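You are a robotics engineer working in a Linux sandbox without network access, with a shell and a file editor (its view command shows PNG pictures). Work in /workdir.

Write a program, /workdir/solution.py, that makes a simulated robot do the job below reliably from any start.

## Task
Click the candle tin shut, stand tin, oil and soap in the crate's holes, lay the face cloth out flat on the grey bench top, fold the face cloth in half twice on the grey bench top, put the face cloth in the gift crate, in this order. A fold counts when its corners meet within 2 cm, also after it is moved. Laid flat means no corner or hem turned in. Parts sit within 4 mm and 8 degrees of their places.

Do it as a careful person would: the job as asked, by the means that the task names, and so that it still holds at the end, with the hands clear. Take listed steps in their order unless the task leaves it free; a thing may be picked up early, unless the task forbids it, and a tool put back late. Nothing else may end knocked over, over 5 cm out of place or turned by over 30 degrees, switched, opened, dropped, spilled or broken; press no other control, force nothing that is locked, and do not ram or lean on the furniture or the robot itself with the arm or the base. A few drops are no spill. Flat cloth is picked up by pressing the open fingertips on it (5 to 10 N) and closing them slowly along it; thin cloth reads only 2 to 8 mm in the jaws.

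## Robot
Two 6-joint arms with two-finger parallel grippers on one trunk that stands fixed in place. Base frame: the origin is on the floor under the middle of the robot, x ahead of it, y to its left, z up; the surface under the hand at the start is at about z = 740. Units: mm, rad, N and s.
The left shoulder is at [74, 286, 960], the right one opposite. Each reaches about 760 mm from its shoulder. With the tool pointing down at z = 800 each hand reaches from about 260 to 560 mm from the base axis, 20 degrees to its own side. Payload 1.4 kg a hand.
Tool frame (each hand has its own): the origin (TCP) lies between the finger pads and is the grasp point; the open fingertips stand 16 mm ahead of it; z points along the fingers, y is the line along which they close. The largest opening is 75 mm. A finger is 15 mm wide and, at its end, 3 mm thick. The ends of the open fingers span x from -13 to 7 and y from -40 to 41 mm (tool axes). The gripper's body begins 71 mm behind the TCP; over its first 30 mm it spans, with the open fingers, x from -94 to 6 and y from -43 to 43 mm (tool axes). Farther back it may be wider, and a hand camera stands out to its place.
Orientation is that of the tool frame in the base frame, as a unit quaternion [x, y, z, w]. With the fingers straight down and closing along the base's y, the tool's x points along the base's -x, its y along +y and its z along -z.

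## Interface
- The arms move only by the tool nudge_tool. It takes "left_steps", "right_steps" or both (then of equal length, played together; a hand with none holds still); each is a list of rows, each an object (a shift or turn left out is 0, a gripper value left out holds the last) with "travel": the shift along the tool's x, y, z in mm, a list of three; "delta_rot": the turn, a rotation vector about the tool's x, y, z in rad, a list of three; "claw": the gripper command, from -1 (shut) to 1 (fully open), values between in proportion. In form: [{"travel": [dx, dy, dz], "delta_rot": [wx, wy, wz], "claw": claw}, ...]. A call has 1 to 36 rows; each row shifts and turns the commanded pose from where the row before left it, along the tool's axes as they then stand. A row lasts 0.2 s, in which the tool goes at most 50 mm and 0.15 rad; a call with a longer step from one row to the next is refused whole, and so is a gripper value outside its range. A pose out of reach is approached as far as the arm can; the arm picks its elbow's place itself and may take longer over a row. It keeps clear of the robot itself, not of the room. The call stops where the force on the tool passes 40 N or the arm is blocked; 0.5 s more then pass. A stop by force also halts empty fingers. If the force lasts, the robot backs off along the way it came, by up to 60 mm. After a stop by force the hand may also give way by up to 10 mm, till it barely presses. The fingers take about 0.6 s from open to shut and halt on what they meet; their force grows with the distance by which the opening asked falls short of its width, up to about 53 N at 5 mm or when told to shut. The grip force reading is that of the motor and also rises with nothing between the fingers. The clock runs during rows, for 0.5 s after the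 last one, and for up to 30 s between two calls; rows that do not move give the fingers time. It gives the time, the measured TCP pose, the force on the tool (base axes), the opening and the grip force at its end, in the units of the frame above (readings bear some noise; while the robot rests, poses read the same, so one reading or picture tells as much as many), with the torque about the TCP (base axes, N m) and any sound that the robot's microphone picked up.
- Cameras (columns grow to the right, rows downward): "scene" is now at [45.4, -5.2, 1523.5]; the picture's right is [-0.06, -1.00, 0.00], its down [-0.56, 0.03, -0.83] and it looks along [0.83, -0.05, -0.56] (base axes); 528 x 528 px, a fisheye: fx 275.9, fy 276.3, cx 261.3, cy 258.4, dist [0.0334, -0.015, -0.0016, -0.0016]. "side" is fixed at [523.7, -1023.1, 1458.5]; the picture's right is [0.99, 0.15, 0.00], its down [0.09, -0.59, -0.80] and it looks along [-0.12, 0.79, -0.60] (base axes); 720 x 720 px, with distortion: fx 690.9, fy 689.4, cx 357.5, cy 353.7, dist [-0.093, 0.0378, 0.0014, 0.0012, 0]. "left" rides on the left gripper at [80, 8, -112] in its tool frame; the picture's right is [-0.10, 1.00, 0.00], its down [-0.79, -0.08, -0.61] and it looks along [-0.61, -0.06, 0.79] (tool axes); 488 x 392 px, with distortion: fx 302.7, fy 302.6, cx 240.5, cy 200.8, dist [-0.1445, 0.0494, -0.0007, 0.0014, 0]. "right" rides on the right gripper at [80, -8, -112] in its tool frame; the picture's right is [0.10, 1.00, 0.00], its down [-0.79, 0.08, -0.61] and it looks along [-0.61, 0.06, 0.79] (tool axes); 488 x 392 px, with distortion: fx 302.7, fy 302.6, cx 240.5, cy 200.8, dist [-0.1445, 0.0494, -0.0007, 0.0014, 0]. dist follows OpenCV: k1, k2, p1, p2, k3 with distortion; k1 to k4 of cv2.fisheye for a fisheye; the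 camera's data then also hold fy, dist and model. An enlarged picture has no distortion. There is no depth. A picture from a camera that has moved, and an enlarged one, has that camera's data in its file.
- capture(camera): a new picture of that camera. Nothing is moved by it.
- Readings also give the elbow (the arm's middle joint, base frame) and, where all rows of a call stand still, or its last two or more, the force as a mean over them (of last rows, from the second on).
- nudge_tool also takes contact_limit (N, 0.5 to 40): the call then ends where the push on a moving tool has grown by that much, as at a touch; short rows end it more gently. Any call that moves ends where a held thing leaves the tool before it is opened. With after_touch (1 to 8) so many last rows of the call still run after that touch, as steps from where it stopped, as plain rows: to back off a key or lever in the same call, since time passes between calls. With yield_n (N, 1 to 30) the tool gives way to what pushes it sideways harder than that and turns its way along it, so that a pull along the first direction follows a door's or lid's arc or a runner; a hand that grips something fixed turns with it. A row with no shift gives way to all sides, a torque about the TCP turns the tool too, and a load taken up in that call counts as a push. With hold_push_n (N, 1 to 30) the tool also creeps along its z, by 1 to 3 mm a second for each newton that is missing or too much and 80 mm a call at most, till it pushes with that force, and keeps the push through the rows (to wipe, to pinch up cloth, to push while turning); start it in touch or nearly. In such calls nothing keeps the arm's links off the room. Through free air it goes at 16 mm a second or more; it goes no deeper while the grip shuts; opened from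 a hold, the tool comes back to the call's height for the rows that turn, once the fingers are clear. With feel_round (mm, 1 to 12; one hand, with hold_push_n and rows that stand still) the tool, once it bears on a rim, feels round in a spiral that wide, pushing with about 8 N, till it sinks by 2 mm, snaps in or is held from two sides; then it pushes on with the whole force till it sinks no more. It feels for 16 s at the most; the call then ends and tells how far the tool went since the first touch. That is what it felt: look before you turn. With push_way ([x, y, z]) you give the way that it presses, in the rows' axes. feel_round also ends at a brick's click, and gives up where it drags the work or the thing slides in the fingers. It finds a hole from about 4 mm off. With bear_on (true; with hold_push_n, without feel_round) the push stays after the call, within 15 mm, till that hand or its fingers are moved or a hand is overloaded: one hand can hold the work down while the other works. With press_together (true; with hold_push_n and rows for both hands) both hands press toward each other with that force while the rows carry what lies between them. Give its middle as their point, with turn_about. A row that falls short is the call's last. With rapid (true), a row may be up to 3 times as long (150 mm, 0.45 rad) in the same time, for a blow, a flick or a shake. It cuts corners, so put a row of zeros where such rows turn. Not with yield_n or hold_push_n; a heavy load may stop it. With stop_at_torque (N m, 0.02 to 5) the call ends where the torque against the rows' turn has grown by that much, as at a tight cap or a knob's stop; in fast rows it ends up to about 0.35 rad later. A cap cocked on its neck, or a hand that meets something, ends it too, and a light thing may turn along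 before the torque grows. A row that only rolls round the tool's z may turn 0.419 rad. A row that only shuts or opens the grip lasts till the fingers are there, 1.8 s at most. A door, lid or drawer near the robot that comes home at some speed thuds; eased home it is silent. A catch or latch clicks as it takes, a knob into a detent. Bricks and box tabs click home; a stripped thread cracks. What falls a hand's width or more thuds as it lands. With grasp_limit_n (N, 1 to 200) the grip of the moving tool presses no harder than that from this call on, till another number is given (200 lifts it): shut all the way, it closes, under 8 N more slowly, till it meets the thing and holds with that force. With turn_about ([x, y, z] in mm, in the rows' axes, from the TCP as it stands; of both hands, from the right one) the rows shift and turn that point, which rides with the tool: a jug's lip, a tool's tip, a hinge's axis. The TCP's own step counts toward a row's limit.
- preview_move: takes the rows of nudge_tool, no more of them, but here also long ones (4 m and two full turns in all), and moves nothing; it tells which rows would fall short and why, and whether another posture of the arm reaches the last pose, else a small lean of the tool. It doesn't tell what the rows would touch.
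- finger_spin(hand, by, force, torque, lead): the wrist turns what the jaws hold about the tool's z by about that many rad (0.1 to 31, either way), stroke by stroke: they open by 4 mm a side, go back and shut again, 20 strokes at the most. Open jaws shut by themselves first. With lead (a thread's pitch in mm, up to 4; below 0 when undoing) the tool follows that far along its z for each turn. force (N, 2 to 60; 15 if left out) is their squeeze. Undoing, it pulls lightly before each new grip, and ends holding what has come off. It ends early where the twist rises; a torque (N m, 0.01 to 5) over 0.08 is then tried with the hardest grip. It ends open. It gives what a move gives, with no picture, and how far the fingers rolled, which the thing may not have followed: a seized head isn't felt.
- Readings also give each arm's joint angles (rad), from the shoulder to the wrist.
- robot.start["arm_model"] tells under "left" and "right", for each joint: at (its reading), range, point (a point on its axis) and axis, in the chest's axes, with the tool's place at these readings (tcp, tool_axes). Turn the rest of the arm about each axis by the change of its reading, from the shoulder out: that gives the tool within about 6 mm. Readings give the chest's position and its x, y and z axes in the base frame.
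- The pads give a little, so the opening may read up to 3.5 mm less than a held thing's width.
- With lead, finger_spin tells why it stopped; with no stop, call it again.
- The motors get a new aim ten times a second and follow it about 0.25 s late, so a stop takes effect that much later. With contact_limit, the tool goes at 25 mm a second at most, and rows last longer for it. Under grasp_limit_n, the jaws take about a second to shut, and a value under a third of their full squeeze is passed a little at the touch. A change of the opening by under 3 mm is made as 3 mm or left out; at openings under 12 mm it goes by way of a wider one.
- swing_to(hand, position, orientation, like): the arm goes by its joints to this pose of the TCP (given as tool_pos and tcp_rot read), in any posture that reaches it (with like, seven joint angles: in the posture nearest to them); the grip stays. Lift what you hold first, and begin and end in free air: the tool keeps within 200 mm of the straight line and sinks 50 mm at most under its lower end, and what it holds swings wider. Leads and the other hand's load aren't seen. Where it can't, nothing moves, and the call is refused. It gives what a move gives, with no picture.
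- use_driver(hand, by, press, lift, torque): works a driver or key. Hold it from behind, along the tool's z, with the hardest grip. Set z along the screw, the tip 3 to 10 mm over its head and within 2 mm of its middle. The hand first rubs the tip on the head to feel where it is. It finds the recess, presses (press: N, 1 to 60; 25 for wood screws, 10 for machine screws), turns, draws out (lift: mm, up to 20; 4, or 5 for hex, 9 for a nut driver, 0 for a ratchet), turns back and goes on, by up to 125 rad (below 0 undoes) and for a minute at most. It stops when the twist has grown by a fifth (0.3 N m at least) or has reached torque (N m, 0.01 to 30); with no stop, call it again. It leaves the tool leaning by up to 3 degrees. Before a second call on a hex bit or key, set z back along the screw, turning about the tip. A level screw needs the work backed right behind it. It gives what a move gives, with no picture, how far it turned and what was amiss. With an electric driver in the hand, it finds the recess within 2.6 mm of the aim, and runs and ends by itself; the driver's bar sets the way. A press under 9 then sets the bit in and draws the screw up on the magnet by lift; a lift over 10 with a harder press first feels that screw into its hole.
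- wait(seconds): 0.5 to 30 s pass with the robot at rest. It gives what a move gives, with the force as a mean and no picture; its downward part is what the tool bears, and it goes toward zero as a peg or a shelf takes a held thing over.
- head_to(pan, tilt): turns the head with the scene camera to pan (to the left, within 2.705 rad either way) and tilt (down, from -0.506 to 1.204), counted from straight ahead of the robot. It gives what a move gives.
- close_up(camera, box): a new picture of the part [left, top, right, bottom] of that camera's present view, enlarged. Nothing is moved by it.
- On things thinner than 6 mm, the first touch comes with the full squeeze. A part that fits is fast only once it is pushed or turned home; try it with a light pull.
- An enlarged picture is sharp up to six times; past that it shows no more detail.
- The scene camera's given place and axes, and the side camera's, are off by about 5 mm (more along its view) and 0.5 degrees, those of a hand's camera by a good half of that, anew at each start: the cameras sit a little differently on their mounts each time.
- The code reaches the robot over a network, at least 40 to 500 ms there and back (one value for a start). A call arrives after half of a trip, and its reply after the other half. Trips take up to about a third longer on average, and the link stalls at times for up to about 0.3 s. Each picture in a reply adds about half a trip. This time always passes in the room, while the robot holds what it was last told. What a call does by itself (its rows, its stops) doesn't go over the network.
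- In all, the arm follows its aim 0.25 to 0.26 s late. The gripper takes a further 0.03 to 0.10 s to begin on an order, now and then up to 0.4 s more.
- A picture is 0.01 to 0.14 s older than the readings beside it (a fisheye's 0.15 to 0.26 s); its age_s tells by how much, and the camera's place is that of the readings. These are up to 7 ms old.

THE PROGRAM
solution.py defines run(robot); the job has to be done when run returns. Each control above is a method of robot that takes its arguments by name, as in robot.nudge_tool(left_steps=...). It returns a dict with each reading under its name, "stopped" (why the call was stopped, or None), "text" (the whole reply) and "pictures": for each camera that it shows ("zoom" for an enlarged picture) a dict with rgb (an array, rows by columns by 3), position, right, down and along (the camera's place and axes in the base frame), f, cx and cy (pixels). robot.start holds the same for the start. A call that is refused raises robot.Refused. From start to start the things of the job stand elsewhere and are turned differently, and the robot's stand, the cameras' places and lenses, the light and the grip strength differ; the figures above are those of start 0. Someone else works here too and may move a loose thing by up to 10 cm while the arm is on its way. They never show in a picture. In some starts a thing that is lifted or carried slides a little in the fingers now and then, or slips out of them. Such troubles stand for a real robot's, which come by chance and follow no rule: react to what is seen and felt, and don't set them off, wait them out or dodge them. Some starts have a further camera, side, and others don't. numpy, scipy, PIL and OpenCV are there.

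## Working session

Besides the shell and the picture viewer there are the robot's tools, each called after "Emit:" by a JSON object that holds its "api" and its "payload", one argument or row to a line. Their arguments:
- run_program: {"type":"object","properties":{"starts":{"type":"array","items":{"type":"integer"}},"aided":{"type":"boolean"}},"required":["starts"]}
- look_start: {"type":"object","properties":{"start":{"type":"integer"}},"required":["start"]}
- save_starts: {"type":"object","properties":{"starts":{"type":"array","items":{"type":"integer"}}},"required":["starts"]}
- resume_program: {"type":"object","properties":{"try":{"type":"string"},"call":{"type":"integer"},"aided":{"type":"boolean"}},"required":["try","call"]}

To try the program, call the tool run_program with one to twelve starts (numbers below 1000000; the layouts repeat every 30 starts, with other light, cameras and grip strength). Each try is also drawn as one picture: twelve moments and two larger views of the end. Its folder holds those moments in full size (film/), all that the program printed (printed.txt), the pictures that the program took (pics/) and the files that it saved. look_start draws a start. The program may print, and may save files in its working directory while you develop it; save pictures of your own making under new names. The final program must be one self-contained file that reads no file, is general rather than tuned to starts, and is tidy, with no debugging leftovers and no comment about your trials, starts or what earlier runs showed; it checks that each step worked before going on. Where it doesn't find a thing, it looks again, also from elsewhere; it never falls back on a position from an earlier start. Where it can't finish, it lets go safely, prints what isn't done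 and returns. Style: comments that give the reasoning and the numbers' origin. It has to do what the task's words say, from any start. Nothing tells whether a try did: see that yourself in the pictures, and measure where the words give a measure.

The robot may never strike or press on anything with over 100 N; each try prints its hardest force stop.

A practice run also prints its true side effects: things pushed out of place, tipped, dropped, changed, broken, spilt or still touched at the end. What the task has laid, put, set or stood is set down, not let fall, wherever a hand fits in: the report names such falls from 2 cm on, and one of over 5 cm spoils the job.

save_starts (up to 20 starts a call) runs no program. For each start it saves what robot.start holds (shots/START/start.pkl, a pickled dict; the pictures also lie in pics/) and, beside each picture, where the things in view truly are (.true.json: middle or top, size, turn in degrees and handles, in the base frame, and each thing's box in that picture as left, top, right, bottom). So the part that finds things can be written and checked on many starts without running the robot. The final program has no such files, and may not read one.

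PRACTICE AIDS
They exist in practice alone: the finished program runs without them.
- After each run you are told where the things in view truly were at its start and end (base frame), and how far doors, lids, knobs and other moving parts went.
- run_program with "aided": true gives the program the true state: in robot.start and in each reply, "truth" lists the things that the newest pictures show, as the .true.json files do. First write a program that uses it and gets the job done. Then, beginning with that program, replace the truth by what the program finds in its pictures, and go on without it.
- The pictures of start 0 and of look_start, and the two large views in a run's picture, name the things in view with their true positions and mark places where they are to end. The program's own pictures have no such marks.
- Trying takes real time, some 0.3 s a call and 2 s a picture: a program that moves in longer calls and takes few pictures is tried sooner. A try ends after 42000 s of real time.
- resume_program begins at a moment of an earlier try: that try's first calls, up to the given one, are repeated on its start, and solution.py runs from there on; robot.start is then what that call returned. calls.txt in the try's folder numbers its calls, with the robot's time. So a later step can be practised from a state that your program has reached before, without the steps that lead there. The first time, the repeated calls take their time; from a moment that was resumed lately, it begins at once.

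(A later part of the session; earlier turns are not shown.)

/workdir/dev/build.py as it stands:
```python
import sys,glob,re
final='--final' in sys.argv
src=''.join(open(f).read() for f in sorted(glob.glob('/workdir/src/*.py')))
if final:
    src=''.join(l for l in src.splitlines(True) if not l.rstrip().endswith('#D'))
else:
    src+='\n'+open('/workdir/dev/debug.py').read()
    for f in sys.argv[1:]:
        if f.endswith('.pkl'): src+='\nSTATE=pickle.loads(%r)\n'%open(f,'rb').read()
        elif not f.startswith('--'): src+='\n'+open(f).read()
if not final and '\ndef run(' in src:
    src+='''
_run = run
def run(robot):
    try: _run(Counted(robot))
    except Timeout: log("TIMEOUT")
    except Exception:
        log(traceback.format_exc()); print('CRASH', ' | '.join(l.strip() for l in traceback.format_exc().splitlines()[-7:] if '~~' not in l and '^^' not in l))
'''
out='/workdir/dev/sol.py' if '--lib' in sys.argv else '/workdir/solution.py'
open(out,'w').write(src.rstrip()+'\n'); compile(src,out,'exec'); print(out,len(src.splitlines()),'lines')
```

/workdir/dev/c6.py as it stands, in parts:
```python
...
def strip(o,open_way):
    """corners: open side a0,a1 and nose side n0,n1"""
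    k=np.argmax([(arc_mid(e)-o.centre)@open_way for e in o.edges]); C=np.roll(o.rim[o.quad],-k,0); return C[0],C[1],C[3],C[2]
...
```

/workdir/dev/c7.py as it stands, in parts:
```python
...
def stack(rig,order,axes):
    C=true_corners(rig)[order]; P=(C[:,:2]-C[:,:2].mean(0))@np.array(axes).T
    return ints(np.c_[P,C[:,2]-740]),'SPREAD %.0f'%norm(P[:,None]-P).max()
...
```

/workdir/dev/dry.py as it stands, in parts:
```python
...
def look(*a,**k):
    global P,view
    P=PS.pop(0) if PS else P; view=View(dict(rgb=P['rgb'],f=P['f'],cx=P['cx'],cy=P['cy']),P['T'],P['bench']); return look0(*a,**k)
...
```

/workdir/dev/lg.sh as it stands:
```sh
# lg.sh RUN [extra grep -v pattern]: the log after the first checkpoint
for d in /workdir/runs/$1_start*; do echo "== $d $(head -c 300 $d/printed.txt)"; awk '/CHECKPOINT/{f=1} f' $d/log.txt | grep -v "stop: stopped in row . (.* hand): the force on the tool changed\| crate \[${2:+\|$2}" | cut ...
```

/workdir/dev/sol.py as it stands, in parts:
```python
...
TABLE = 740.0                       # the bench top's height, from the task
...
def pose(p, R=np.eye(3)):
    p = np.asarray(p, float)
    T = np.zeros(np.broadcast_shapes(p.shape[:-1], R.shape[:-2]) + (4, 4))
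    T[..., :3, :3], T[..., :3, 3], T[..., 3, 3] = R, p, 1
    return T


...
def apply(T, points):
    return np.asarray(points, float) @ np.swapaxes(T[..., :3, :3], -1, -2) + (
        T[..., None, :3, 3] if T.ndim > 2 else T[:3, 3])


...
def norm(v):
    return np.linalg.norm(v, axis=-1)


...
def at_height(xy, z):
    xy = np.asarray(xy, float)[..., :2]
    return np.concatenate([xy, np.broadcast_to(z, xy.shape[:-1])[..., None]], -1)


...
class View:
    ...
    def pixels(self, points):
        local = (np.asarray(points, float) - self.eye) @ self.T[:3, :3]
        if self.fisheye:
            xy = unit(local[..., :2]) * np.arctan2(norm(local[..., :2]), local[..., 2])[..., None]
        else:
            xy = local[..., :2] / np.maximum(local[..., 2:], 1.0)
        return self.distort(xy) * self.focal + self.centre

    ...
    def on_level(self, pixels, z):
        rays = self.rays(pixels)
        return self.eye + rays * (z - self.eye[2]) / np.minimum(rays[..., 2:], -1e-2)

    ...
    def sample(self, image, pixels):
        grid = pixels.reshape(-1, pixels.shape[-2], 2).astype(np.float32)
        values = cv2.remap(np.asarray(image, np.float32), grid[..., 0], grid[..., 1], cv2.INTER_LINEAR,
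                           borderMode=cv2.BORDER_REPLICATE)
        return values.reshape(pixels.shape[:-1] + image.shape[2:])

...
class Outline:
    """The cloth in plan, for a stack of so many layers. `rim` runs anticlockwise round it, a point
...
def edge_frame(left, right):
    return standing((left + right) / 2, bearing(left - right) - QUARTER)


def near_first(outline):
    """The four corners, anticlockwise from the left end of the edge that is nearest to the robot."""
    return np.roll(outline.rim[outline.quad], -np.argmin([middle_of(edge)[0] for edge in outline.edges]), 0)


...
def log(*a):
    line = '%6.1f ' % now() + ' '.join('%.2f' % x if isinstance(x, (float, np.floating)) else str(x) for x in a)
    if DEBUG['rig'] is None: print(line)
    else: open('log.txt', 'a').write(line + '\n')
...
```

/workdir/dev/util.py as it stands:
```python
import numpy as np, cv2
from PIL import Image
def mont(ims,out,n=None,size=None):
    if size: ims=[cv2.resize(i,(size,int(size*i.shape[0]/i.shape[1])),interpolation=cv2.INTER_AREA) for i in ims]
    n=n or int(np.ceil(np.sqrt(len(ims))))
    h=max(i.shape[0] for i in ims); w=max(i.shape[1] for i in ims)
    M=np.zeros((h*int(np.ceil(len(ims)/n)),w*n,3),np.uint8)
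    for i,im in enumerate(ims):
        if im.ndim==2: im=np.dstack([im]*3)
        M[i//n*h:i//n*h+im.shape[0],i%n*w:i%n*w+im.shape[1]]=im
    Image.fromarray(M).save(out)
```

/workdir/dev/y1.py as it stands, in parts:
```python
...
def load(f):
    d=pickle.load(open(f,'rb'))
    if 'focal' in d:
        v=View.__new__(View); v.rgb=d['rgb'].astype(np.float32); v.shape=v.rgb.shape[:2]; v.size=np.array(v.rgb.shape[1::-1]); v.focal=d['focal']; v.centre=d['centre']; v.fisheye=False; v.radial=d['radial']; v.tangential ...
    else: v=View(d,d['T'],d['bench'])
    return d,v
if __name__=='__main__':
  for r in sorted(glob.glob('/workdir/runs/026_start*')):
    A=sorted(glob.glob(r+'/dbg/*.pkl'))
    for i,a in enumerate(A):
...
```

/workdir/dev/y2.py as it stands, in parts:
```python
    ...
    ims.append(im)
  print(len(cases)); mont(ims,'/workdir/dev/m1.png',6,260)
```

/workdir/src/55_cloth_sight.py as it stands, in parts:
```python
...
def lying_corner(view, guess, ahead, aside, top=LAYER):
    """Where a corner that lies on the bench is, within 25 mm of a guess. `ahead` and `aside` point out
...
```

```bash
cd /workdir && cat > dev/y3.py <<'E'
from y1 import *
import re,ast
rows=[]
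for r in sorted(glob.glob('/workdir/runs/026_start*')):
    A=sorted(glob.glob(r+'/dbg/*.pkl')); txt=open(r+'/log.txt').read().split('\n')
    ev=[l for l in txt if ' drag ' in l or 'T f1' in l]; blocks=[]
    for l in ev:
        if ' drag ' in l: blocks.append({'drag':float(l.split()[-1])})
        else:
            m=re.match(r'\s*\S+\s+T f1 (\w+) (\[.*?\]) (\[\[.*?\]\]) ?(\[\[.*?\]\])?',l); blocks[-1][m[1]]=[np.array(ast.literal_eval(x)) if x else None for x in m.groups()[1:]]
    blocks=[b for b in blocks if 'after' in b and 'laid' in b]; n=0
    for i,a in enumerate(A):
        if 'f1_hand' in a and 'f1_hand' in A[i+1]:
            b=blocks[n]; n+=1
            d0,v0=load(A[i-1]); dl,_=load(a)
            o=Outline(v0); cs=near_first(o); idx=[int(np.argmin(norm(d0['C'][:,:2]-q))) for q in cs]
            F=edge_frame(cs[3],cs[2])@pose([-b['drag'],0,0]); look=apply(inv(F),dl['C'][idx])
            for h,(near,far) in enumerate(((0,3),(1,2))):
                rear=b['pinched'][2][h,0]+min(22-b['drag'],0)
                rows.append((b['drag'],b['pinched'][0][h],b['laid'][0][h],b['pinched'][2][h,0]-b['before'][1][near,0],b['pinched'][1][far,0]-b['before'][1][far,0],b['pinched'][1][near,0]-b['pinched'][2][h,0],look[far,0]-rear,b['laid'][1][near,0]-b['laid'][2][h,0],b['laid'][1][near,2]-b['laid'][2][h,2],b['after'][1][near,0]-b['laid'][2][h,0],b['after'][1][far,0]-b['laid'][1][far,0]))
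rows=np.array(rows); print('drag w w2 inset farmove cornerX Lfar laidX laidZ landing botmove'); print(rows[np.argsort(rows[:,9])].round(1))
m=rows[:,0]>0; print(np.corrcoef(rows[m].T)[9].round(2).tolist())
E
python3 dev/y3.py
```

```text
drag w w2 inset farmove cornerX Lfar laidX laidZ landing botmove
[[ 42.3   3.6   3.6  18.  -15.   -6.  259.  -33.  -21.   16.    1. ]
 [ 65.6   4.2   4.2  18.   -2.    2.  256.4  -7.  -12.   22.    4. ]
 [130.    4.    4.   24.    3.   -2.  247.   -3.    5.   32.    0. ]
 [ 71.8   3.9   3.6  21.   -6.    3.  249.1  -1.    0.   32.    0. ]
 [ 92.2   4.    4.   20.   -5.    0.  254.8  -1.    1.   32.    0. ]
 [120.7   4.    4.   25.   -7.   -2.  247.2  -2.    4.   33.    0. ]
 [120.7   4.    3.8  21.   -9.    2.  252.1  -2.   -3.   37.    0. ]
 [ 71.8   3.    2.7  19.  -10.    0.  257.9  -1.    2.   38.    0. ]
 [ 43.6   4.    3.6  16.  -11.    1.  262.6   0.    0.   38.    0. ]
 [ 68.    5.4   3.   11.  -11.    8.  265.7   4.   -6.   39.    0. ]
 [ 97.1   4.2   4.2  18.  -12.   -1.  256.6  -3.    2.   39.    0. ]
 [130.    4.    3.8  21.  -12.   -1.  256.7  -3.   -4.   39.    0. ]
 [ 65.6   3.3   3.   19.   -4.  -20.  256.2 -18.   -6.   42.    1. ]
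 [ 69.1   4.    4.   14.   -9.    6.  250.5   5.    4.   42.    0. ]
 [ 68.    4.1   4.1  15.   -9.    5.  254.7   5.    3.   42.    0. ]
 [ 42.3   4.5   3.6  15.  -13.    0.  262.6  -1.    1.   44.    1. ]
 [ 43.6   3.9   3.9  15.  -23.   -4.  260.4 -12.   -9.   44.   -1. ]
 [ 41.2   3.7   3.7  11.  -13.   -1.  263.   -5.   -6.   45.   -4. ]
 [ 69.1   3.    3.   15.  -16.    1.  249.9  -8.   -7.   48.   -2. ]
 [ 97.1   3.8   3.8  15.  -21.   -1.  251.4  -7.  -10.   50.    0. ]
 [ 60.8   3.2   3.2  16.  -15.    7.  257.1   4.   -4.   50.    0. ]
 [ 60.8   7.2   7.   14.   -4.  -10.  253.5 -12.    1.   51.   -1. ]
 [ 83.4   4.    3.8  18.  -12.    6.  247.2   2.   -5.   51.    1. ]
 [ 41.2   2.5   2.5  11.   -7.   10.  266.1   9.    4.   53.   -1. ]
 [ 72.5   3.2   3.2  17.  -14.   -5.  249.4  -8.   -9.   53.    1. ]
 [ 72.5   3.6   3.6  16.  -20.   -3.  246.1  -1.    5.   54.    0. ]
 [ 92.2   4.4   4.2  23.  -14.  -11.  232.2  -9.   -6.   55.    1. ]
 [ 78.8   2.7   2.7  15.  -10.   -2.  255.   -5.   -8.   56.    3. ]
 [ 78.8   3.9   3.8  11.  -21.    8.  249.2   7.    1.   59.    1. ]
 [ 83.4   3.5   3.5  19.  -10.  -10.  248.2 -13.   -6.   59.   -1. ]]
[-0.08, -0.11, -0.07, -0.4, -0.43, -0.03, -0.27, 0.29, 0.18, 1.0, -0.19]
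```

```bash
cd /workdir && cat > dev/y4.py <<'E'
from y2 import *
ims=[]
sel=[c for c in cases if c[6]==int(sys.argv[1])][int(sys.argv[2])::int(sys.argv[3])][:24]
for a,v,c,u,w,C,n in sel:
    z=740+(14 if n==2 else 24); im=np.zeros((130,260,3),np.uint8)
    top=C[-1]; s=np.arange(-40,12,.2)
    for out,al,col in ((u,w,(255,255,0)),(w,u,(0,255,255))):
        t0=min((top[:2]-c)@al,0)
        g=at_height(c+(t0-np.arange(8,26,1.))[:,None,None]*al+s[:,None]*out,z); P=np.log(v.sample(v.rgb,v.pixels(g))[...,0]); p=np.median(P,0); p=p-np.median(p[:50])
        cv2.polylines(im,[np.c_[np.arange(len(s)),30-p*250].astype(np.int32)],False,col,1,cv2.LINE_AA)
        for i,q in enumerate(C):
            x=int(((v.on_level(v.pixels(q),z)[:2]-c)@out+40)*5); y=122 if out is u else 110
            cv2.line(im,(x,y-(14 if i==n-1 else 3)),(x,y+3),col,2 if i==n-1 else 1)
    cv2.putText(im,a.split('/')[3][4:]+' %d'%(C[-1,2]-740),(2,90),0,.4,(255,255,255)); im[:,-1]=90; im[-1]=90
    ims.append(im)
ims+=[ims[0]*0]*(-len(ims)%4); cv2.imwrite('/workdir/dev/m1.png',np.vstack([np.hstack(ims[i:i+4]) for i in range(0,len(ims),4)])[...,::-1])
E
python3 dev/y4.py 2 0 3
```

```text
(no output)
```

View /workdir/dev/m1.png

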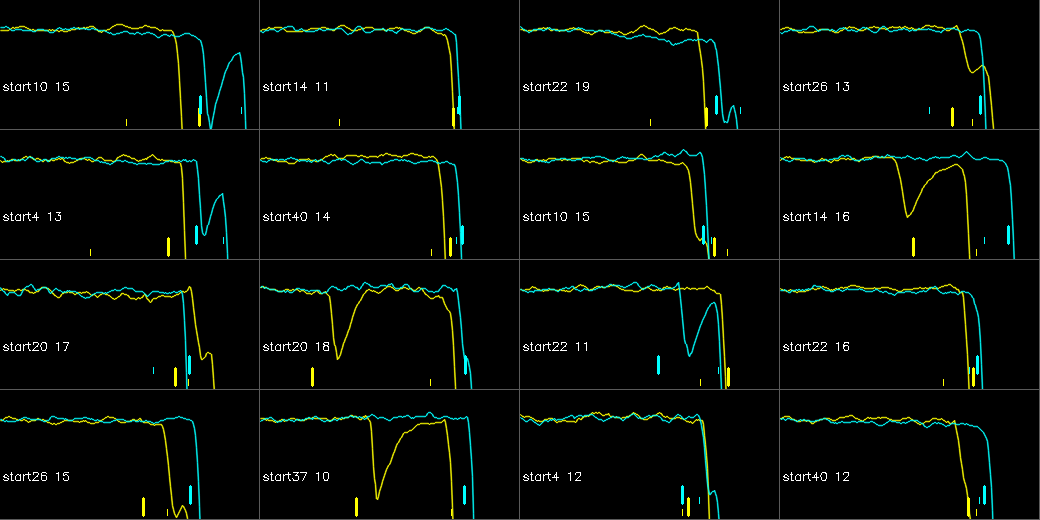

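```bash
cd /workdir && cat >> src/55_cloth_sight.py <<'E'


def top_corner(view, envelope, ahead, aside, top):
    """The corner of a stack's top layer, which lies `top` above the bench and up to 40 mm within
    the corner of the whole stack. It is evenly lit, and shades what lies beside it."""
    shade, corner, steps = np.log(view.rgb[..., 0] + 8), np.array(envelope, float), np.arange(-40, 14, 0.25)
    for (out, along), first in zip(((ahead, aside), (aside, ahead)) * 2, (30, 12, 7, 7)):
        corner += out * ((envelope - corner) @ out)
        across = corner - np.arange(first, first + 14)[:, None, None] * along + steps[:, None] * out
        profile = gaussian_filter1d(np.median(view.sample(shade, view.pixels(at_height(across, TABLE + top))), 0), 1.5)
        drops = np.nonzero(profile[:-8] - profile[8:] > 0.05)[0]
        if len(drops):
            corner += out * steps[drops[0] + 7]
    return corner
E
python3 dev/build.py --lib >/dev/null; cat > dev/y5.py <<'E'
from y2 import *
for n in (2,4):
    E=[]
    for a,v,c,u,w,C,m in cases:
        if m!=n: continue
        if n==4 and abs(u[0])<abs(w[0]): u,w=w,u
        p=top_corner(v,c,u,w,14 if n==2 else 26); B=np.array([u,w]); env=lying_corner(v,c,u,w,14 if n==2 else 26)
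        E.append(np.r_[B@(p-C[-1,:2]),B@env-(C[:,:2]@B.T).max(0),B@c-(C[:,:2]@B.T).max(0),C[-1,2]-740,(C[:,:2]@B.T).max(0)-B@C[-1,:2],w[1]])
        if n==4 or abs(E[-1][:2]).max()>6: print(n,a.split('/')[3],a[-13:-10],E[-1].round())
    E=np.array(E)
    for m in (E[:,-1]>0,E[:,-1]<0): print(n,m.sum(),'median',np.median(E[m],0),'mad',1.48*np.median(abs(E[m]-np.median(E[m],0)),0))
E
python3 dev/y5.py
```

```text
2 024_start14 024 [-10.  -3.  -7.  -5.  -6.  -7.   5.   0.   4.   1.]
2 024_start17 023 [-6.  1. -9.  1. -9.  0. 14.  5.  6.  1.]
2 026_start17 021 [ -6.  -0.  -4. -10.  -4. -10.  11.   0.  11.   1.]
2 026_start21 021 [  7.  -4.   0.  -1.   2. -10.  16.  18.  -0.  -1.]
2 24 median [ 0.1 -0.1 -0.2 -2.   0.6 -1.8 14.   3.   7.1  1. ] mad [4.6 1.  4.1 2.9 5.7 2.9 2.2 4.4 4.6 0. ]
2 24 median [ 0.1 -0.8 -1.6  0.8 -1.4 -1.1 14.   6.9  0.  -1. ] mad [ 3.5  0.8  3.5  0.8  4.   1.9  3.  10.3  0.   0. ]
4 024_start10 027 [ -3.  -1. -14.  -3. -11. -11.  23.  17.   9.  -1.]
4 024_start10 028 [ -7.   3. -11.   1. -11.  -4.  19.   1.  16.  -1.]
4 024_start10 029 [ -7.   2. -12.  -4. -12. -13.  17.   6.  19.  -1.]
4 024_start10 030 [ -7.   2. -11.  -5. -12. -13.  17.   6.  19.  -1.]
4 024_start14 028 [-3. -0. -7. -3. -7. -6. 27. 18. 23. -1.]
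4 024_start17 027 [ -8.   1. -21.  -1. -20.  -1.  22.   0.  32.  -1.]
4 024_start22 027 [ -3.   0. -13.   3. -11.  -1.  25.   0.  25.  -1.]
4 024_start22 028 [ -3.  -1. -10.  -0. -14.  -1.  25.   0.  25.  -1.]
4 024_start22 029 [ -2.  -0. -11.   1. -11.  -0.  24.   0.  24.  -1.]
4 024_start22 030 [ -2.  -1. -11.   0. -11.  -0.  24.   0.  24.  -1.]
4 024_start26 028 [  1.  -3. -16.  -1. -18.  -2.  21.  23.  13.  -1.]
4 024_start26 029 [ -3.  -0. -12.  -2. -13.  -3.  21.  18.  20.  -1.]
4 024_start37 026 [-2. -2. -8.  1. -7. -0. 23.  8. 22. -1.]
4 024_start37 027 [ 1. -2. -4. -1. -5. -1. 23. 15. 24.  1.]
4 024_start37 028 [ 1.  0. -2. -3. -7. -2. 23.  7. 23.  1.]
4 024_start37 029 [ 1. -0. -1. -3. -6. -3. 23.  7. 23.  1.]
4 024_start4 026 [-0. -2. -9. -1. -8. -3. 25. 14. 21. -1.]
4 024_start4 027 [-3. -0. -6. -2. -6. -3. 24.  1. 30. -1.]
4 024_start40 028 [-45.  -0. -15.  -2. -13.  -3.  23.   6.  19.  -1.]
4 026_start20 026 [ -1.   2. -10.  -1. -13.  -2.  21.   1.  23.  -1.]
4 026_start22 026 [ -2.   1. -12.   3. -10.  -6.  20.  11.   6.  -1.]
4 026_start22 029 [ -3.   2. -13.  -1. -11.  -9.  17.  10.   9.  -1.]
4 026_start22 030 [ -3.   2. -13.  -1. -11.  -9.  17.  10.   9.  -1.]
4 026_start22 042 [-3.  1. -8.  2. -7. -0. 25.  8. 14. -1.]
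4 026_start22 045 [-1.  3.  1. -1. -2.  4. 33. 17.  4. -1.]
4 026_start26 025 [-3.  1. -3.  0. -4. -4. 15.  2.  4. -1.]
4 026_start26 028 [-5.  2. -5.  3. -5. -3.  9.  0.  3. -1.]
4 026_start26 029 [-5.  2. -5.  3. -5. -3.  9.  0.  3. -1.]
4 026_start26 040 [ -4.  -1. -15.   1.  -2. -15.  17.   1.  14.  -1.]
4 026_start37 027 [  8. -18. -11.  -3. -10.  -7.  16.  21.  -0.  -1.]
4 026_start4 026 [ -5.   0. -19.  -3. -19.  -4.  17.   0.  26.  -1.]
4 026_start4 040 [ 1. -1. -3. -4. -2. -7. 20.  5.  5. -1.]
4 026_start40 029 [ -6.   2. -14.   2. -13.   1.  18.   0.  15.  -1.]
4 026_start40 032 [  0.  -1.  -9.   0. -17.   1.  23.  16.   0.  -1.]
4 026_start7 025 [ -7.   0. -14.  -5. -10. -16.  12.   8.  14.  -1.]
4 026_start7 028 [ 21. -17.  -9.  -4.  -5. -17.  14.  29.   0.  -1.]
4 026_start7 029 [ 21. -17.  -9.  -4.  -7. -15.  14.  29.  -0.  -1.]
4 3 median [ 1.  -0.1 -1.7 -3.  -5.7 -2.  23.   7.3 23.4  1. ] mad [0.1 0.4 0.7 0.3 1.1 1.9 0.  0.1 0.  0. ]
4 34 median [ -2.9  -0.1 -11.1  -1.1 -10.7  -3.4  20.5   6.3  14.6  -1. ] mad [ 2.7  1.9  3.6  2.8  4.5  4.4  5.2  8.9 12.8  0. ]
```

```bash
cd /workdir && cat > dev/y6.py <<'E'
import re,ast,glob,sys,numpy as np
np.set_printoptions(precision=0,suppress=True,linewidth=200)
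def blocks(run,name):
    out=[]
    for r in sorted(glob.glob('/workdir/runs/%s_start*'%run)):
        var=None
        for l in open(r+'/log.txt'):
            if 'VAR' in l: var=l[7:].strip()
            m=re.match(r'\s*(\S+)\s+T %s (\w+) (\[.*?\]) (\[\[.*?\]\]) ?(\[\[.*?\]\])?'%name,l)
            if m:
                if m[2]=='before': out.append({'run':r.split('start')[1],'var':var,'t':m[1]})
                out[-1][m[2]]=[np.array(ast.literal_eval(x),float) if x else None for x in m.groups()[2:]]
            if ' within ' in l and out: out[-1]['within']=float(l.split()[2])
    return out
if __name__=='__main__':
  for b in blocks(sys.argv[1],'f2'):
    if 'taut' not in b or 'after' not in b: continue
    B,T,L,A=[b[k][1][:,:2] for k in ('before','taut','laid','after')]; tips=b['laid'][2][0]; tt=b['taut'][2][0]
    print(b['run'],b['var'][-5:-1],'w',b['taut'][0],'within %.0f'%b['within'],'shove',T[0]-B[0],'later',A[0]-T[0],'L4-tips taut',T[3]-tt[:2],'after',A[3]-tips[:2],'L4-env',A[3]-A[:2].max(0),'L3-L4',B[2]-B[3],A[2]-A[3],'L2-L1',B[1]-B[0],A[1]-A[0])
E
python3 dev/y6.py 026
```

```text
10 36.0 w [3.] within 14 shove [-7. -3.] later [1. 0.] L4-tips taut [-23.  72.] after [-138.  134.] L4-env [-157.   57.] L3-L4 [ 6. -9.] [133. -67.] L2-L1 [  4. -23.] [ -1. -21.]
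14 26.0 w [6.] within 22 shove [-19.   0.] later [8. 1.] L4-tips taut [-30.  66.] after [-65.  59.] L4-env [-101.  -26.] L3-L4 [  7. -16.] [106.   4.] L2-L1 [  6. -21.] [  6. -20.]
17 26.0 w [4.] within 24 shove [-14.  -1.] later [0. 0.] L4-tips taut [-29.  43.] after [-150.  100.] L4-env [-178.   29.] L3-L4 [11.  9.] [181. -35.] L2-L1 [ 8. -7.] [ 7. -7.]
20 36.0 w [8.] within 34 shove [-25.  -2.] later [0. 2.] L4-tips taut [-30.  56.] after [32. 75.] L4-env [-8.  0.] L3-L4 [ -1. -11.] [ 21. -13.] L2-L1 [  4. -11.] [  0. -12.]
20 26.0 w [4.] within 8 shove [0. 0.] later [0. 0.] L4-tips taut [-10.  60.] after [-142.  125.] L4-env [-155.   50.] L3-L4 [  7. -22.] [163. -79.] L2-L1 [  1. -34.] [  1. -33.]
21 26.0 w [4.] within 12 shove [-6. -3.] later [1. 0.] L4-tips taut [-18.  72.] after [-123.  132.] L4-env [-142.   58.] L3-L4 [ 5. -7.] [156. -73.] L2-L1 [  8. -18.] [  2. -15.]
22 36.0 w [8.] within 25 shove [-20.  -1.] later [0. 0.] L4-tips taut [-33.  50.] after [37. 69.] L4-env [ 11. -11.] L3-L4 [13.  3.] [ 6. -1.] L2-L1 [ 3. -7.] [ 2. -6.]
22 26.0 w [6.] within 19 shove [-12.  -5.] later [1. 2.] L4-tips taut [-23.  35.] after [23. 57.] L4-env [-2. -8.] L3-L4 [5. 6.] [14.  3.] L2-L1 [2. 0.] [3. 1.]
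26 36.0 w [7.] within 24 shove [-24.  -3.] later [0. 0.] L4-tips taut [-31.  56.] after [33. 75.] L4-env [-2. -2.] L3-L4 [17.  5.] [0. 2.] L2-L1 [ 14. -25.] [ 13. -25.]
26 26.0 w [5.] within 21 shove [-15.  -2.] later [0. 1.] L4-tips taut [-26.  56.] after [28. 75.] L4-env [ 1. -1.] L3-L4 [ 2. -9.] [ 14. -12.] L2-L1 [  5. -14.] [  3. -13.]
37 36.0 w [4.] within 8 shove [ 3. -7.] later [2. 3.] L4-tips taut [-11.  62.] after [ 7. 65.] L4-env [-9. -2.] L3-L4 [  7. -19.] [ 15. -20.] L2-L1 [  0. -19.] [ -1. -21.]
4 26.0 w [9.] within 22 shove [-16.  -1.] later [1. 0.] L4-tips taut [-24.  52.] after [22. 71.] L4-env [-7.  0.] L3-L4 [ -1. -17.] [ 23. -18.] L2-L1 [-3.  0.] [-7.  0.]
4 26.0 w [7.] within 28 shove [-18.   0.] later [2. 0.] L4-tips taut [-31.  42.] after [34. 70.] L4-env [-3. -5.] L3-L4 [ 9. -4.] [ 4. -2.] L2-L1 [ 8. -4.] [ 7. -4.]
40 26.0 w [5.] within 28 shove [-19.   1.] later [2. 0.] L4-tips taut [-30.  55.] after [35. 69.] L4-env [-1.  0.] L3-L4 [ 4. -3.] [14. -9.] L2-L1 [ 1. -5.] [-1. -6.]
7 36.0 w [8.] within 42 shove [-33.   1.] later [1. 0.] L4-tips taut [-39.  42.] after [49. 71.] L4-env [ 2. -8.] L3-L4 [  5. -27.] [ 11. -23.] L2-L1 [  0. -16.] [ -2. -15.]
```

```bash
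cd /workdir && cat dev/dry.py dev/t4.py dev/mock.py dev/ed.py dev/build.py | cut -c1-260; grep -n "^def \|^class " src/40_survey.py src/45_finding.py src/50_placing.py
```

```text
# dry run of solution.py with a kinematic robot: dry.py RUN_DIR CLOTH_PKL_INDEX ; pictures are stubs
import sys,os,glob,pickle,numpy as np
os.makedirs('/tmp/dry',exist_ok=True); os.chdir('/tmp/dry'); open('log.txt','w')
G={'__name__':'x'}; exec(open('/workdir/solution.py').read(),G); globals().update(G)
run_dir='/workdir/runs/'+sys.argv[1]; PS=[pickle.load(open(sorted(glob.glob(run_dir+'/dbg/*cloth.pkl'))[int(k)],'rb')) for k in sys.argv[2].split(',')]; P=PS[0]; DEBUG['dry']=1
class Refused(Exception): pass
class Robot:
    Refused=Refused
    def __init__(s):
        s.T={a['name']:a['read'].copy() for a in STATE['arms']}; s.w={n:75. for n in s.T}; s.t=STATE['time']; s.start=s.reply()
    def reply(s):
        r=dict(time_s=s.t,stopped=None,text='',truth=[P['truth']] if P['truth'] else [])
        for n,T in s.T.items(): r.update({n+'_tool_pos':T[:3,3].tolist(),n+'_tcp_rot':Rotation.from_matrix(T[:3,:3]).as_quat().tolist(),n+'_grip_width':s.w[n],n+'_force':[0,0,0],n+'_finger_force':0})
        return r
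    def wait(s,seconds): s.t+=seconds; return s.reply()
    def nudge_tool(s,**kw):
        L=[len(kw[n+'_steps']) for n in s.T if n+'_steps' in kw]; assert len(set(L))==1 and 1<=L[0]<=36,L
        for n in s.T:
            for r in kw.get(n+'_steps',[]):
                d,w=np.array(r.get('travel',(0,0,0)),float),np.array(r.get('delta_rot',(0,0,0)),float)
                assert norm(d)<=50 and norm(w)<=.15,('row',d,w); s.T[n]=s.T[n]@pose(d,rotmat(w))
                if 'claw' in r: assert -1<=r['claw']<=1; s.w[n]=max((r['claw']+1)*37.5,8)
                q=inverse(1 if n=='left' else -1,s.T[n]); sl=np.minimum(q-JOINT_RANGE[:,0],JOINT_RANGE[:,1]-q).min()
                if sl<-.02: print('  out of reach',n,s.T[n][:3,3],round(sl,2))
        s.t+=L[0]*.2+.9; return s.reply()
view=View(dict(rgb=P['rgb'],f=P['f'],cx=P['cx'],cy=P['cy']),P['T'],P['bench'])
G['Rig'].overview=lambda s:view; G['Rig'].close_view=lambda s,p,h:view; G['Rig'].hand_view=lambda s,a,box=None:view; G['side_shot']=lambda *a:0
look0=look_at_cloth
def look(*a,**k):
    global P,view
    P=PS.pop(0) if PS else P; view=View(dict(rgb=P['rgb'],f=P['f'],cx=P['cx'],cy=P['cy']),P['T'],P['bench']); return look0(*a,**k)
G['look_at_cloth']=look
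G['run'](Robot()); print(open('log.txt').read())
exec(open('/workdir/dev/mock.py').read())
class Fake(Outline):
    def __init__(s,P):
        P=np.asarray(P)[:,:2]; P=P if cross2(P[1]-P[0],P[2]-P[1])>0 else P[::-1]; s.rim=along_loop(P,2.)[0]; s.centre=P.mean(0); s.area=abs(cross2(P,np.roll(P,-1,0)).sum())/2
import sys
items=len(sys.argv)>2; log=lambda *a:0
def D(c): return None if c is None else '%s t%.2f b%s s%.2f y%d'%(c.arm.name[0],tool_angles(c.R)[1],getattr(c,'back','-'),c.slack(),np.degrees(yaw_of(c.site)))
if sys.argv[0].endswith('t4.py'):
  for s in eval(sys.argv[1]):
    rig,l=mock_rig(s,items); out=[]; t0=time.time()
    try:
        sites,costs=flat_sites(rig); site=sites[0]; o=Fake(apply(site,at_height(SQUARE,0))); a,b,c,d=near_first(o)
        out.append('centre %s yaw %d'%(o.centre.round(),np.degrees(yaw_of(edge_frame(a,b)))))
        K=lambda p:Corner(p,0,0,1.57,1,0); out.append('turn %s'%bool(plan_turn_over(rig,K(a),K(b),sites,costs)))
        G={}
        def watch(rig,carry,name,F,corners): G['F']=F; raise KeyError
        try: fold_once(rig,o)
        except KeyError: pass
        by=G['F'][:2,3]-(c+d)/2; out.append('drag %d'%norm(by)); a,b,c,d=np.array([a,b,c,d])+by
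        strip=Fake([d,(a+d)/2,(b+c)/2,c])
        for side in (1,):
            p,taken,other=plan_second_fold(rig,strip,side); out.append('| %d f2 %s'%(side,D(p)))
            m=(c+d)/2; mm=(a+b+c+d)/4; st=Fake([m,mm,(b+c)/2,c] if side>0 else [d,(a+d)/2,mm,m])
            out.append('stow %s'%D(plan_stow(rig,st,side,[rig.places[CRATE]@pose(BAY,turn(2,k*QUARTER)) for k in range(4)])))
    except Trouble as e: out.append('TROUBLE %s'%e)
    print(s,*out,'bay',apply(rig.places[CRATE],BAY)[:2].round(),'%.0fs'%(time.time()-t0),flush=True)
__name__='x'
exec(open('/workdir/dev/layouts.py').read())
def mock_rig(s,items=False):
    S=pickle.load(open(f'/workdir/shots/{s}/start.pkl','rb'))
    class R: start=S
    rig=Rig(R); DEBUG['rig']=None; l=layout(s); rig.bench=l['bench']
    rig.places={k:v for k,v in l.items() if isinstance(k,Thing) and (items or k is CRATE)}
    if not items:
        for th in (TIN,OIL,SOAP): rig.places[th]=l[CRATE]@pose([*HOLES[th.name],5])
    for a in rig.arms: a.read=a.rest
    return rig,l
def sub(f,a,b,n=1):
    f='/workdir/'+f; s=open(f).read(); assert s.count(a)>=1,(f,a); open(f,'w').write(s.replace(a,b) if n==0 else s.replace(a,b,n))
def cut(f,a,b,new):
    """replace from the start of a up to the start of b (None: the end)"""
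    f='/workdir/'+f; s=open(f).read(); i=s.index(a); j=len(s) if b is None else s.index(b,i+1); open(f,'w').write(s[:i]+new+s[j:])
import sys,glob,re
final='--final' in sys.argv
src=''.join(open(f).read() for f in sorted(glob.glob('/workdir/src/*.py')))
if final:
    src=''.join(l for l in src.splitlines(True) if not l.rstrip().endswith('#D'))
else:
    src+='\n'+open('/workdir/dev/debug.py').read()
    for f in sys.argv[1:]:
        if f.endswith('.pkl'): src+='\nSTATE=pickle.loads(%r)\n'%open(f,'rb').read()
        elif not f.startswith('--'): src+='\n'+open(f).read()
if not final and '\ndef run(' in src:
    src+='''
_run = run
def run(robot):
    try: _run(Counted(robot))
    except Timeout: log("TIMEOUT")
    except Exception:
        log(traceback.format_exc()); print('CRASH', ' | '.join(l.strip() for l in traceback.format_exc().splitlines()[-7:] if '~~' not in l and '^^' not in l))
'''
out='/workdir/dev/sol.py' if '--lib' in sys.argv else '/workdir/solution.py'
open(out,'w').write(src.rstrip()+'\n'); compile(src,out,'exec'); print(out,len(src.splitlines()),'lines')
src/40_survey.py:15:def find_bench(view):
src/40_survey.py:26:def wood_evidence(view, margin):
src/40_survey.py:30:def find_crate(rig, spread=LEVEL, near=None):
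src/40_survey.py:46:def fingertip_rays(view, arm):
src/40_survey.py:63:def viewpoints(rig, arm, count):
src/40_survey.py:87:def sight_of(view, fit, play):
src/40_survey.py:95:def adjust(rig, head_sight, sights):
src/40_survey.py:125:def turned_onto_crate(view, T, reach):
src/40_survey.py:134:def calibrate(rig):
src/40_survey.py:159:def survey(rig):
src/45_finding.py:9:def evidence_for(rig, view, thing):
src/45_finding.py:23:def postures(thing, xy, tipped=False):
src/45_finding.py:30:def locate(rig, view, thing, guesses, reach, height=0.0):
src/45_finding.py:46:def sightings(rig, view, thing):
src/45_finding.py:53:def identify(rig, view, zoom, wanted):
src/45_finding.py:72:def lookouts(rig, points):
src/45_finding.py:92:def still_there(rig, view, thing):
src/45_finding.py:102:def track_crate(rig):
src/45_finding.py:119:def seat_of(rig, thing):
src/45_finding.py:123:def is_seated(rig, thing):
src/45_finding.py:127:def look_round(rig, wanted):
src/50_placing.py:15:def grips_on(thing, askew=False):
src/50_placing.py:24:def backed(T, by, up=0.0):
src/50_placing.py:29:def hovering(T, thing):
src/50_placing.py:34:def grip_costs(rig, arm, T, opening, but):
src/50_placing.py:50:def plan_transfer(rig, thing, targets, costs=(0.0,), start=None, askew=False, most_tilt=1.0):
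src/50_placing.py:68:def plan_move(rig, thing, towards, avoid=()):
src/50_placing.py:81:def settle(rig, arm, T, **options):
src/50_placing.py:86:def take(rig, thing, plan):
src/50_placing.py:113:def release(rig, arm, thing):
src/50_placing.py:122:def check_hold(rig, arm):
src/50_placing.py:139:def sight_seat(rig, arm, base):
src/50_placing.py:157:def leading(T, push):
src/50_placing.py:164:def push_down(rig, arm, push, rows, before=0.0):
src/50_placing.py:172:def set_down(rig, arm, target):
src/50_placing.py:183:def give_up_hold(rig, arm, back):
src/50_placing.py:193:def carry_to(rig, thing, plan, deliver):
src/50_placing.py:204:def move_thing(rig, thing, towards, avoid=()):
src/50_placing.py:211:def entries(rig, arm, target, mouth):
src/50_placing.py:235:def put_in(rig, arm, base, target, mouth):
src/50_placing.py:269:def insert(rig, arm, target):
src/50_placing.py:284:def push_home(rig, arm, before, pushes):
src/50_placing.py:294:def put_lid_on(rig, arm, target):
src/50_placing.py:303:def press_lid(rig):
```

```bash
cd /workdir && sed -n 70,150p src/45_finding.py; sed -n 157,170p src/50_placing.py; sed -n 159,169p src/40_survey.py
```

```text
def lookouts(rig, points):
    """Yields hands and poses from which the most of the points not yet seen show above the fingers."""
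    rng, n, choices = np.random.default_rng(3), 1500, []
    for arm in rig.arms:
        way = rng.uniform(-1.2, 1.2, n)
        tcp = at_height(arm_base(arm.side)[:2] + rng.uniform(180, 520, (n, 1)) * heading(way), TABLE + rng.uniform(150, 280, n))
        T = pose(tcp, tool(way + rng.uniform(-1.9, 1.9, n), rng.uniform(-0.3, 0.3, n)))
        T = T[arm.slack(T) > 0.15]
        T = T[rig.room(arm, T, WIDE_OPEN, rig.other(arm).rest) > 35]
        local = apply(inv(T @ arm.mount), points)
        across, down = local[..., 0] / local[..., 2], local[..., 1] / local[..., 2]
        choices += zip([arm] * len(T), T, (abs(across) < 0.65) & (down > -0.52) & (down < 0) & (local[..., 2] > 0))
    unseen = np.ones(len(points), bool)
    for _ in range(6):
        arm, T, seen = max(choices, key=lambda choice: (choice[2] & unseen).sum())
        if (seen & unseen).any():
            unseen &= ~seen
            yield arm, T


def still_there(rig, view, thing):
    """Whether a thing is where it was; one that the view doesn't show is taken to be."""
    T = rig.places[thing]
    corners = np.vstack(thing.bodies(T))
    if view.hidden(corners[::5], OWN_BODY + rig.things(but=[thing, CRATE])).mean() > 0.3:
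        return True
    found, score = slide_onto(view, evidence_for(rig, view, thing), thing, T, 12)
    return score > 0.3 and norm((found - T)[:3, 3]) < 10


def track_crate(rig):
    """Notes where the crate now stands; what stands in its holes goes with it."""
    old = rig.places[CRATE]
    seated = [thing for thing in (TIN, OIL, SOAP) if is_seated(rig, thing)]
    kept = {thing: inv(old) @ rig.places.pop(thing) for thing in seated}
    try:
        view = rig.close_view(old[:3, 3], 230)
        evidence, contents = wood_evidence(view, 40), [s for thing, T in kept.items() for s in thing.solids(old @ T)]
        fit = fit_edges(view, CRATE, old, LEVEL, rig.things(but=[CRATE]) + contents + rig.cloth, evidence, 8)
        if fit.share < 0.6:
            fit = find_crate(rig, near=old)[0]
        rig.places[CRATE] = standing(fit.T[:2, 3], yaw_of(fit.T))
        log("crate", fmt(fit.T), fit.share, "moved", (fit.T - old)[:2, 3])  #D
    finally:
        rig.places.update({thing: rig.places[CRATE] @ T for thing, T in kept.items()})


def seat_of(rig, thing):
    return rig.places[CRATE] @ pose(at_height(HOLES[thing.name], CRATE.FLOOR))


def is_seated(rig, thing):
    return thing.name in HOLES and thing in rig.places and norm((rig.places[thing] - seat_of(rig, thing))[:3, 3]) < 0.5


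def look_round(rig, wanted):
    """Brings the places of the crate and of the wanted things up to date, since someone may have
    moved them. What the head cannot see, the hands look for. Gives the things that are not found."""
    rig.park()
    rig.note(rig.robot.wait(seconds=0.5))
    track_crate(rig)
    view = rig.overview()
    rig.cloth = Outline(view).solids()
    for thing in wanted:
        if thing in rig.places and not is_seated(rig, thing) and not still_there(rig, view, thing):
            del rig.places[thing]
    identify(rig, view, rig.close_view, wanted)
    if set(wanted) - set(rig.places):
        grid = np.stack(np.meshgrid(*[np.arange(30 - half, half - 20, 40) for half in BENCH]), -1).reshape(-1, 2)
        points = apply(rig.bench, at_height(grid, 5))
        points = points[np.min([norm(points - arm_base(side)) for side in (1, -1)], 0) < 780]
        sight = points + np.linspace(0.03, 0.3, 20)[:, None, None] * (view.eye - points)
        behind = distance(sight, OWN_BODY + rig.things() + rig.cloth).min(0) < 30
        for arm, T in lookouts(rig, points[behind]):
            rig.travel({arm: T, rig.other(arm): rig.other(arm).rest}, WIDE_OPEN)
            identify(rig, rig.hand_view(arm), lambda spot, half: rig.hand_close_view(arm, spot, half), wanted)
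            if not set(wanted) - set(rig.places):
                break
    return [thing for thing in wanted if thing not in rig.places]
def leading(T, push):
    """The aim at which a hand stays at T while it pushes straight down with so many newtons. Its
    wrist is soft, so a tilted hand would else shove the work away along its fingers."""
    lead = 2.3 * push * T[..., 2:3, 2] * T[..., :3, 2] * (1, 1, 0)
    return pose(T[..., :3, 3] + lead, rotmat(np.cross(lead, UP) / 240) @ T[..., :3, :3])


def push_down(rig, arm, push, rows, before=0.0):
    """Lowers a hand till it pushes with a force, or changes its push from what it was before."""
    T = arm.T
    track = between(T, leading(T, push - before), 4)[np.minimum(np.arange(rows), 3)]
    rig.play({arm: track}, hold_push_n=push, push_way=downward([arm]))
    log("pushed", push, (arm.T - T)[:3, 3], arm.force, rig.heard)  #D

def survey(rig):
    for arm in rig.arms:
        T = arm.rest
        rig.note(rig.robot.swing_to(hand=arm.name, position=T[:3, 3].tolist(),
                                    orientation=Rotation.from_matrix(T[:3, :3]).as_quat().tolist(),
                                    like=np.insert(arm.joints(T), 2, 0.0).tolist()))
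    rig.note(rig.robot.head_to(pan=HEAD_PAN, tilt=HEAD_TILT))
    rig.note(rig.robot.wait(seconds=0.5))       # the fisheye's picture is up to 0.26 s old
    rig.bench = find_bench(rig.overview())
    calibrate(rig)
    rig.bench = find_bench(rig.overview())
```

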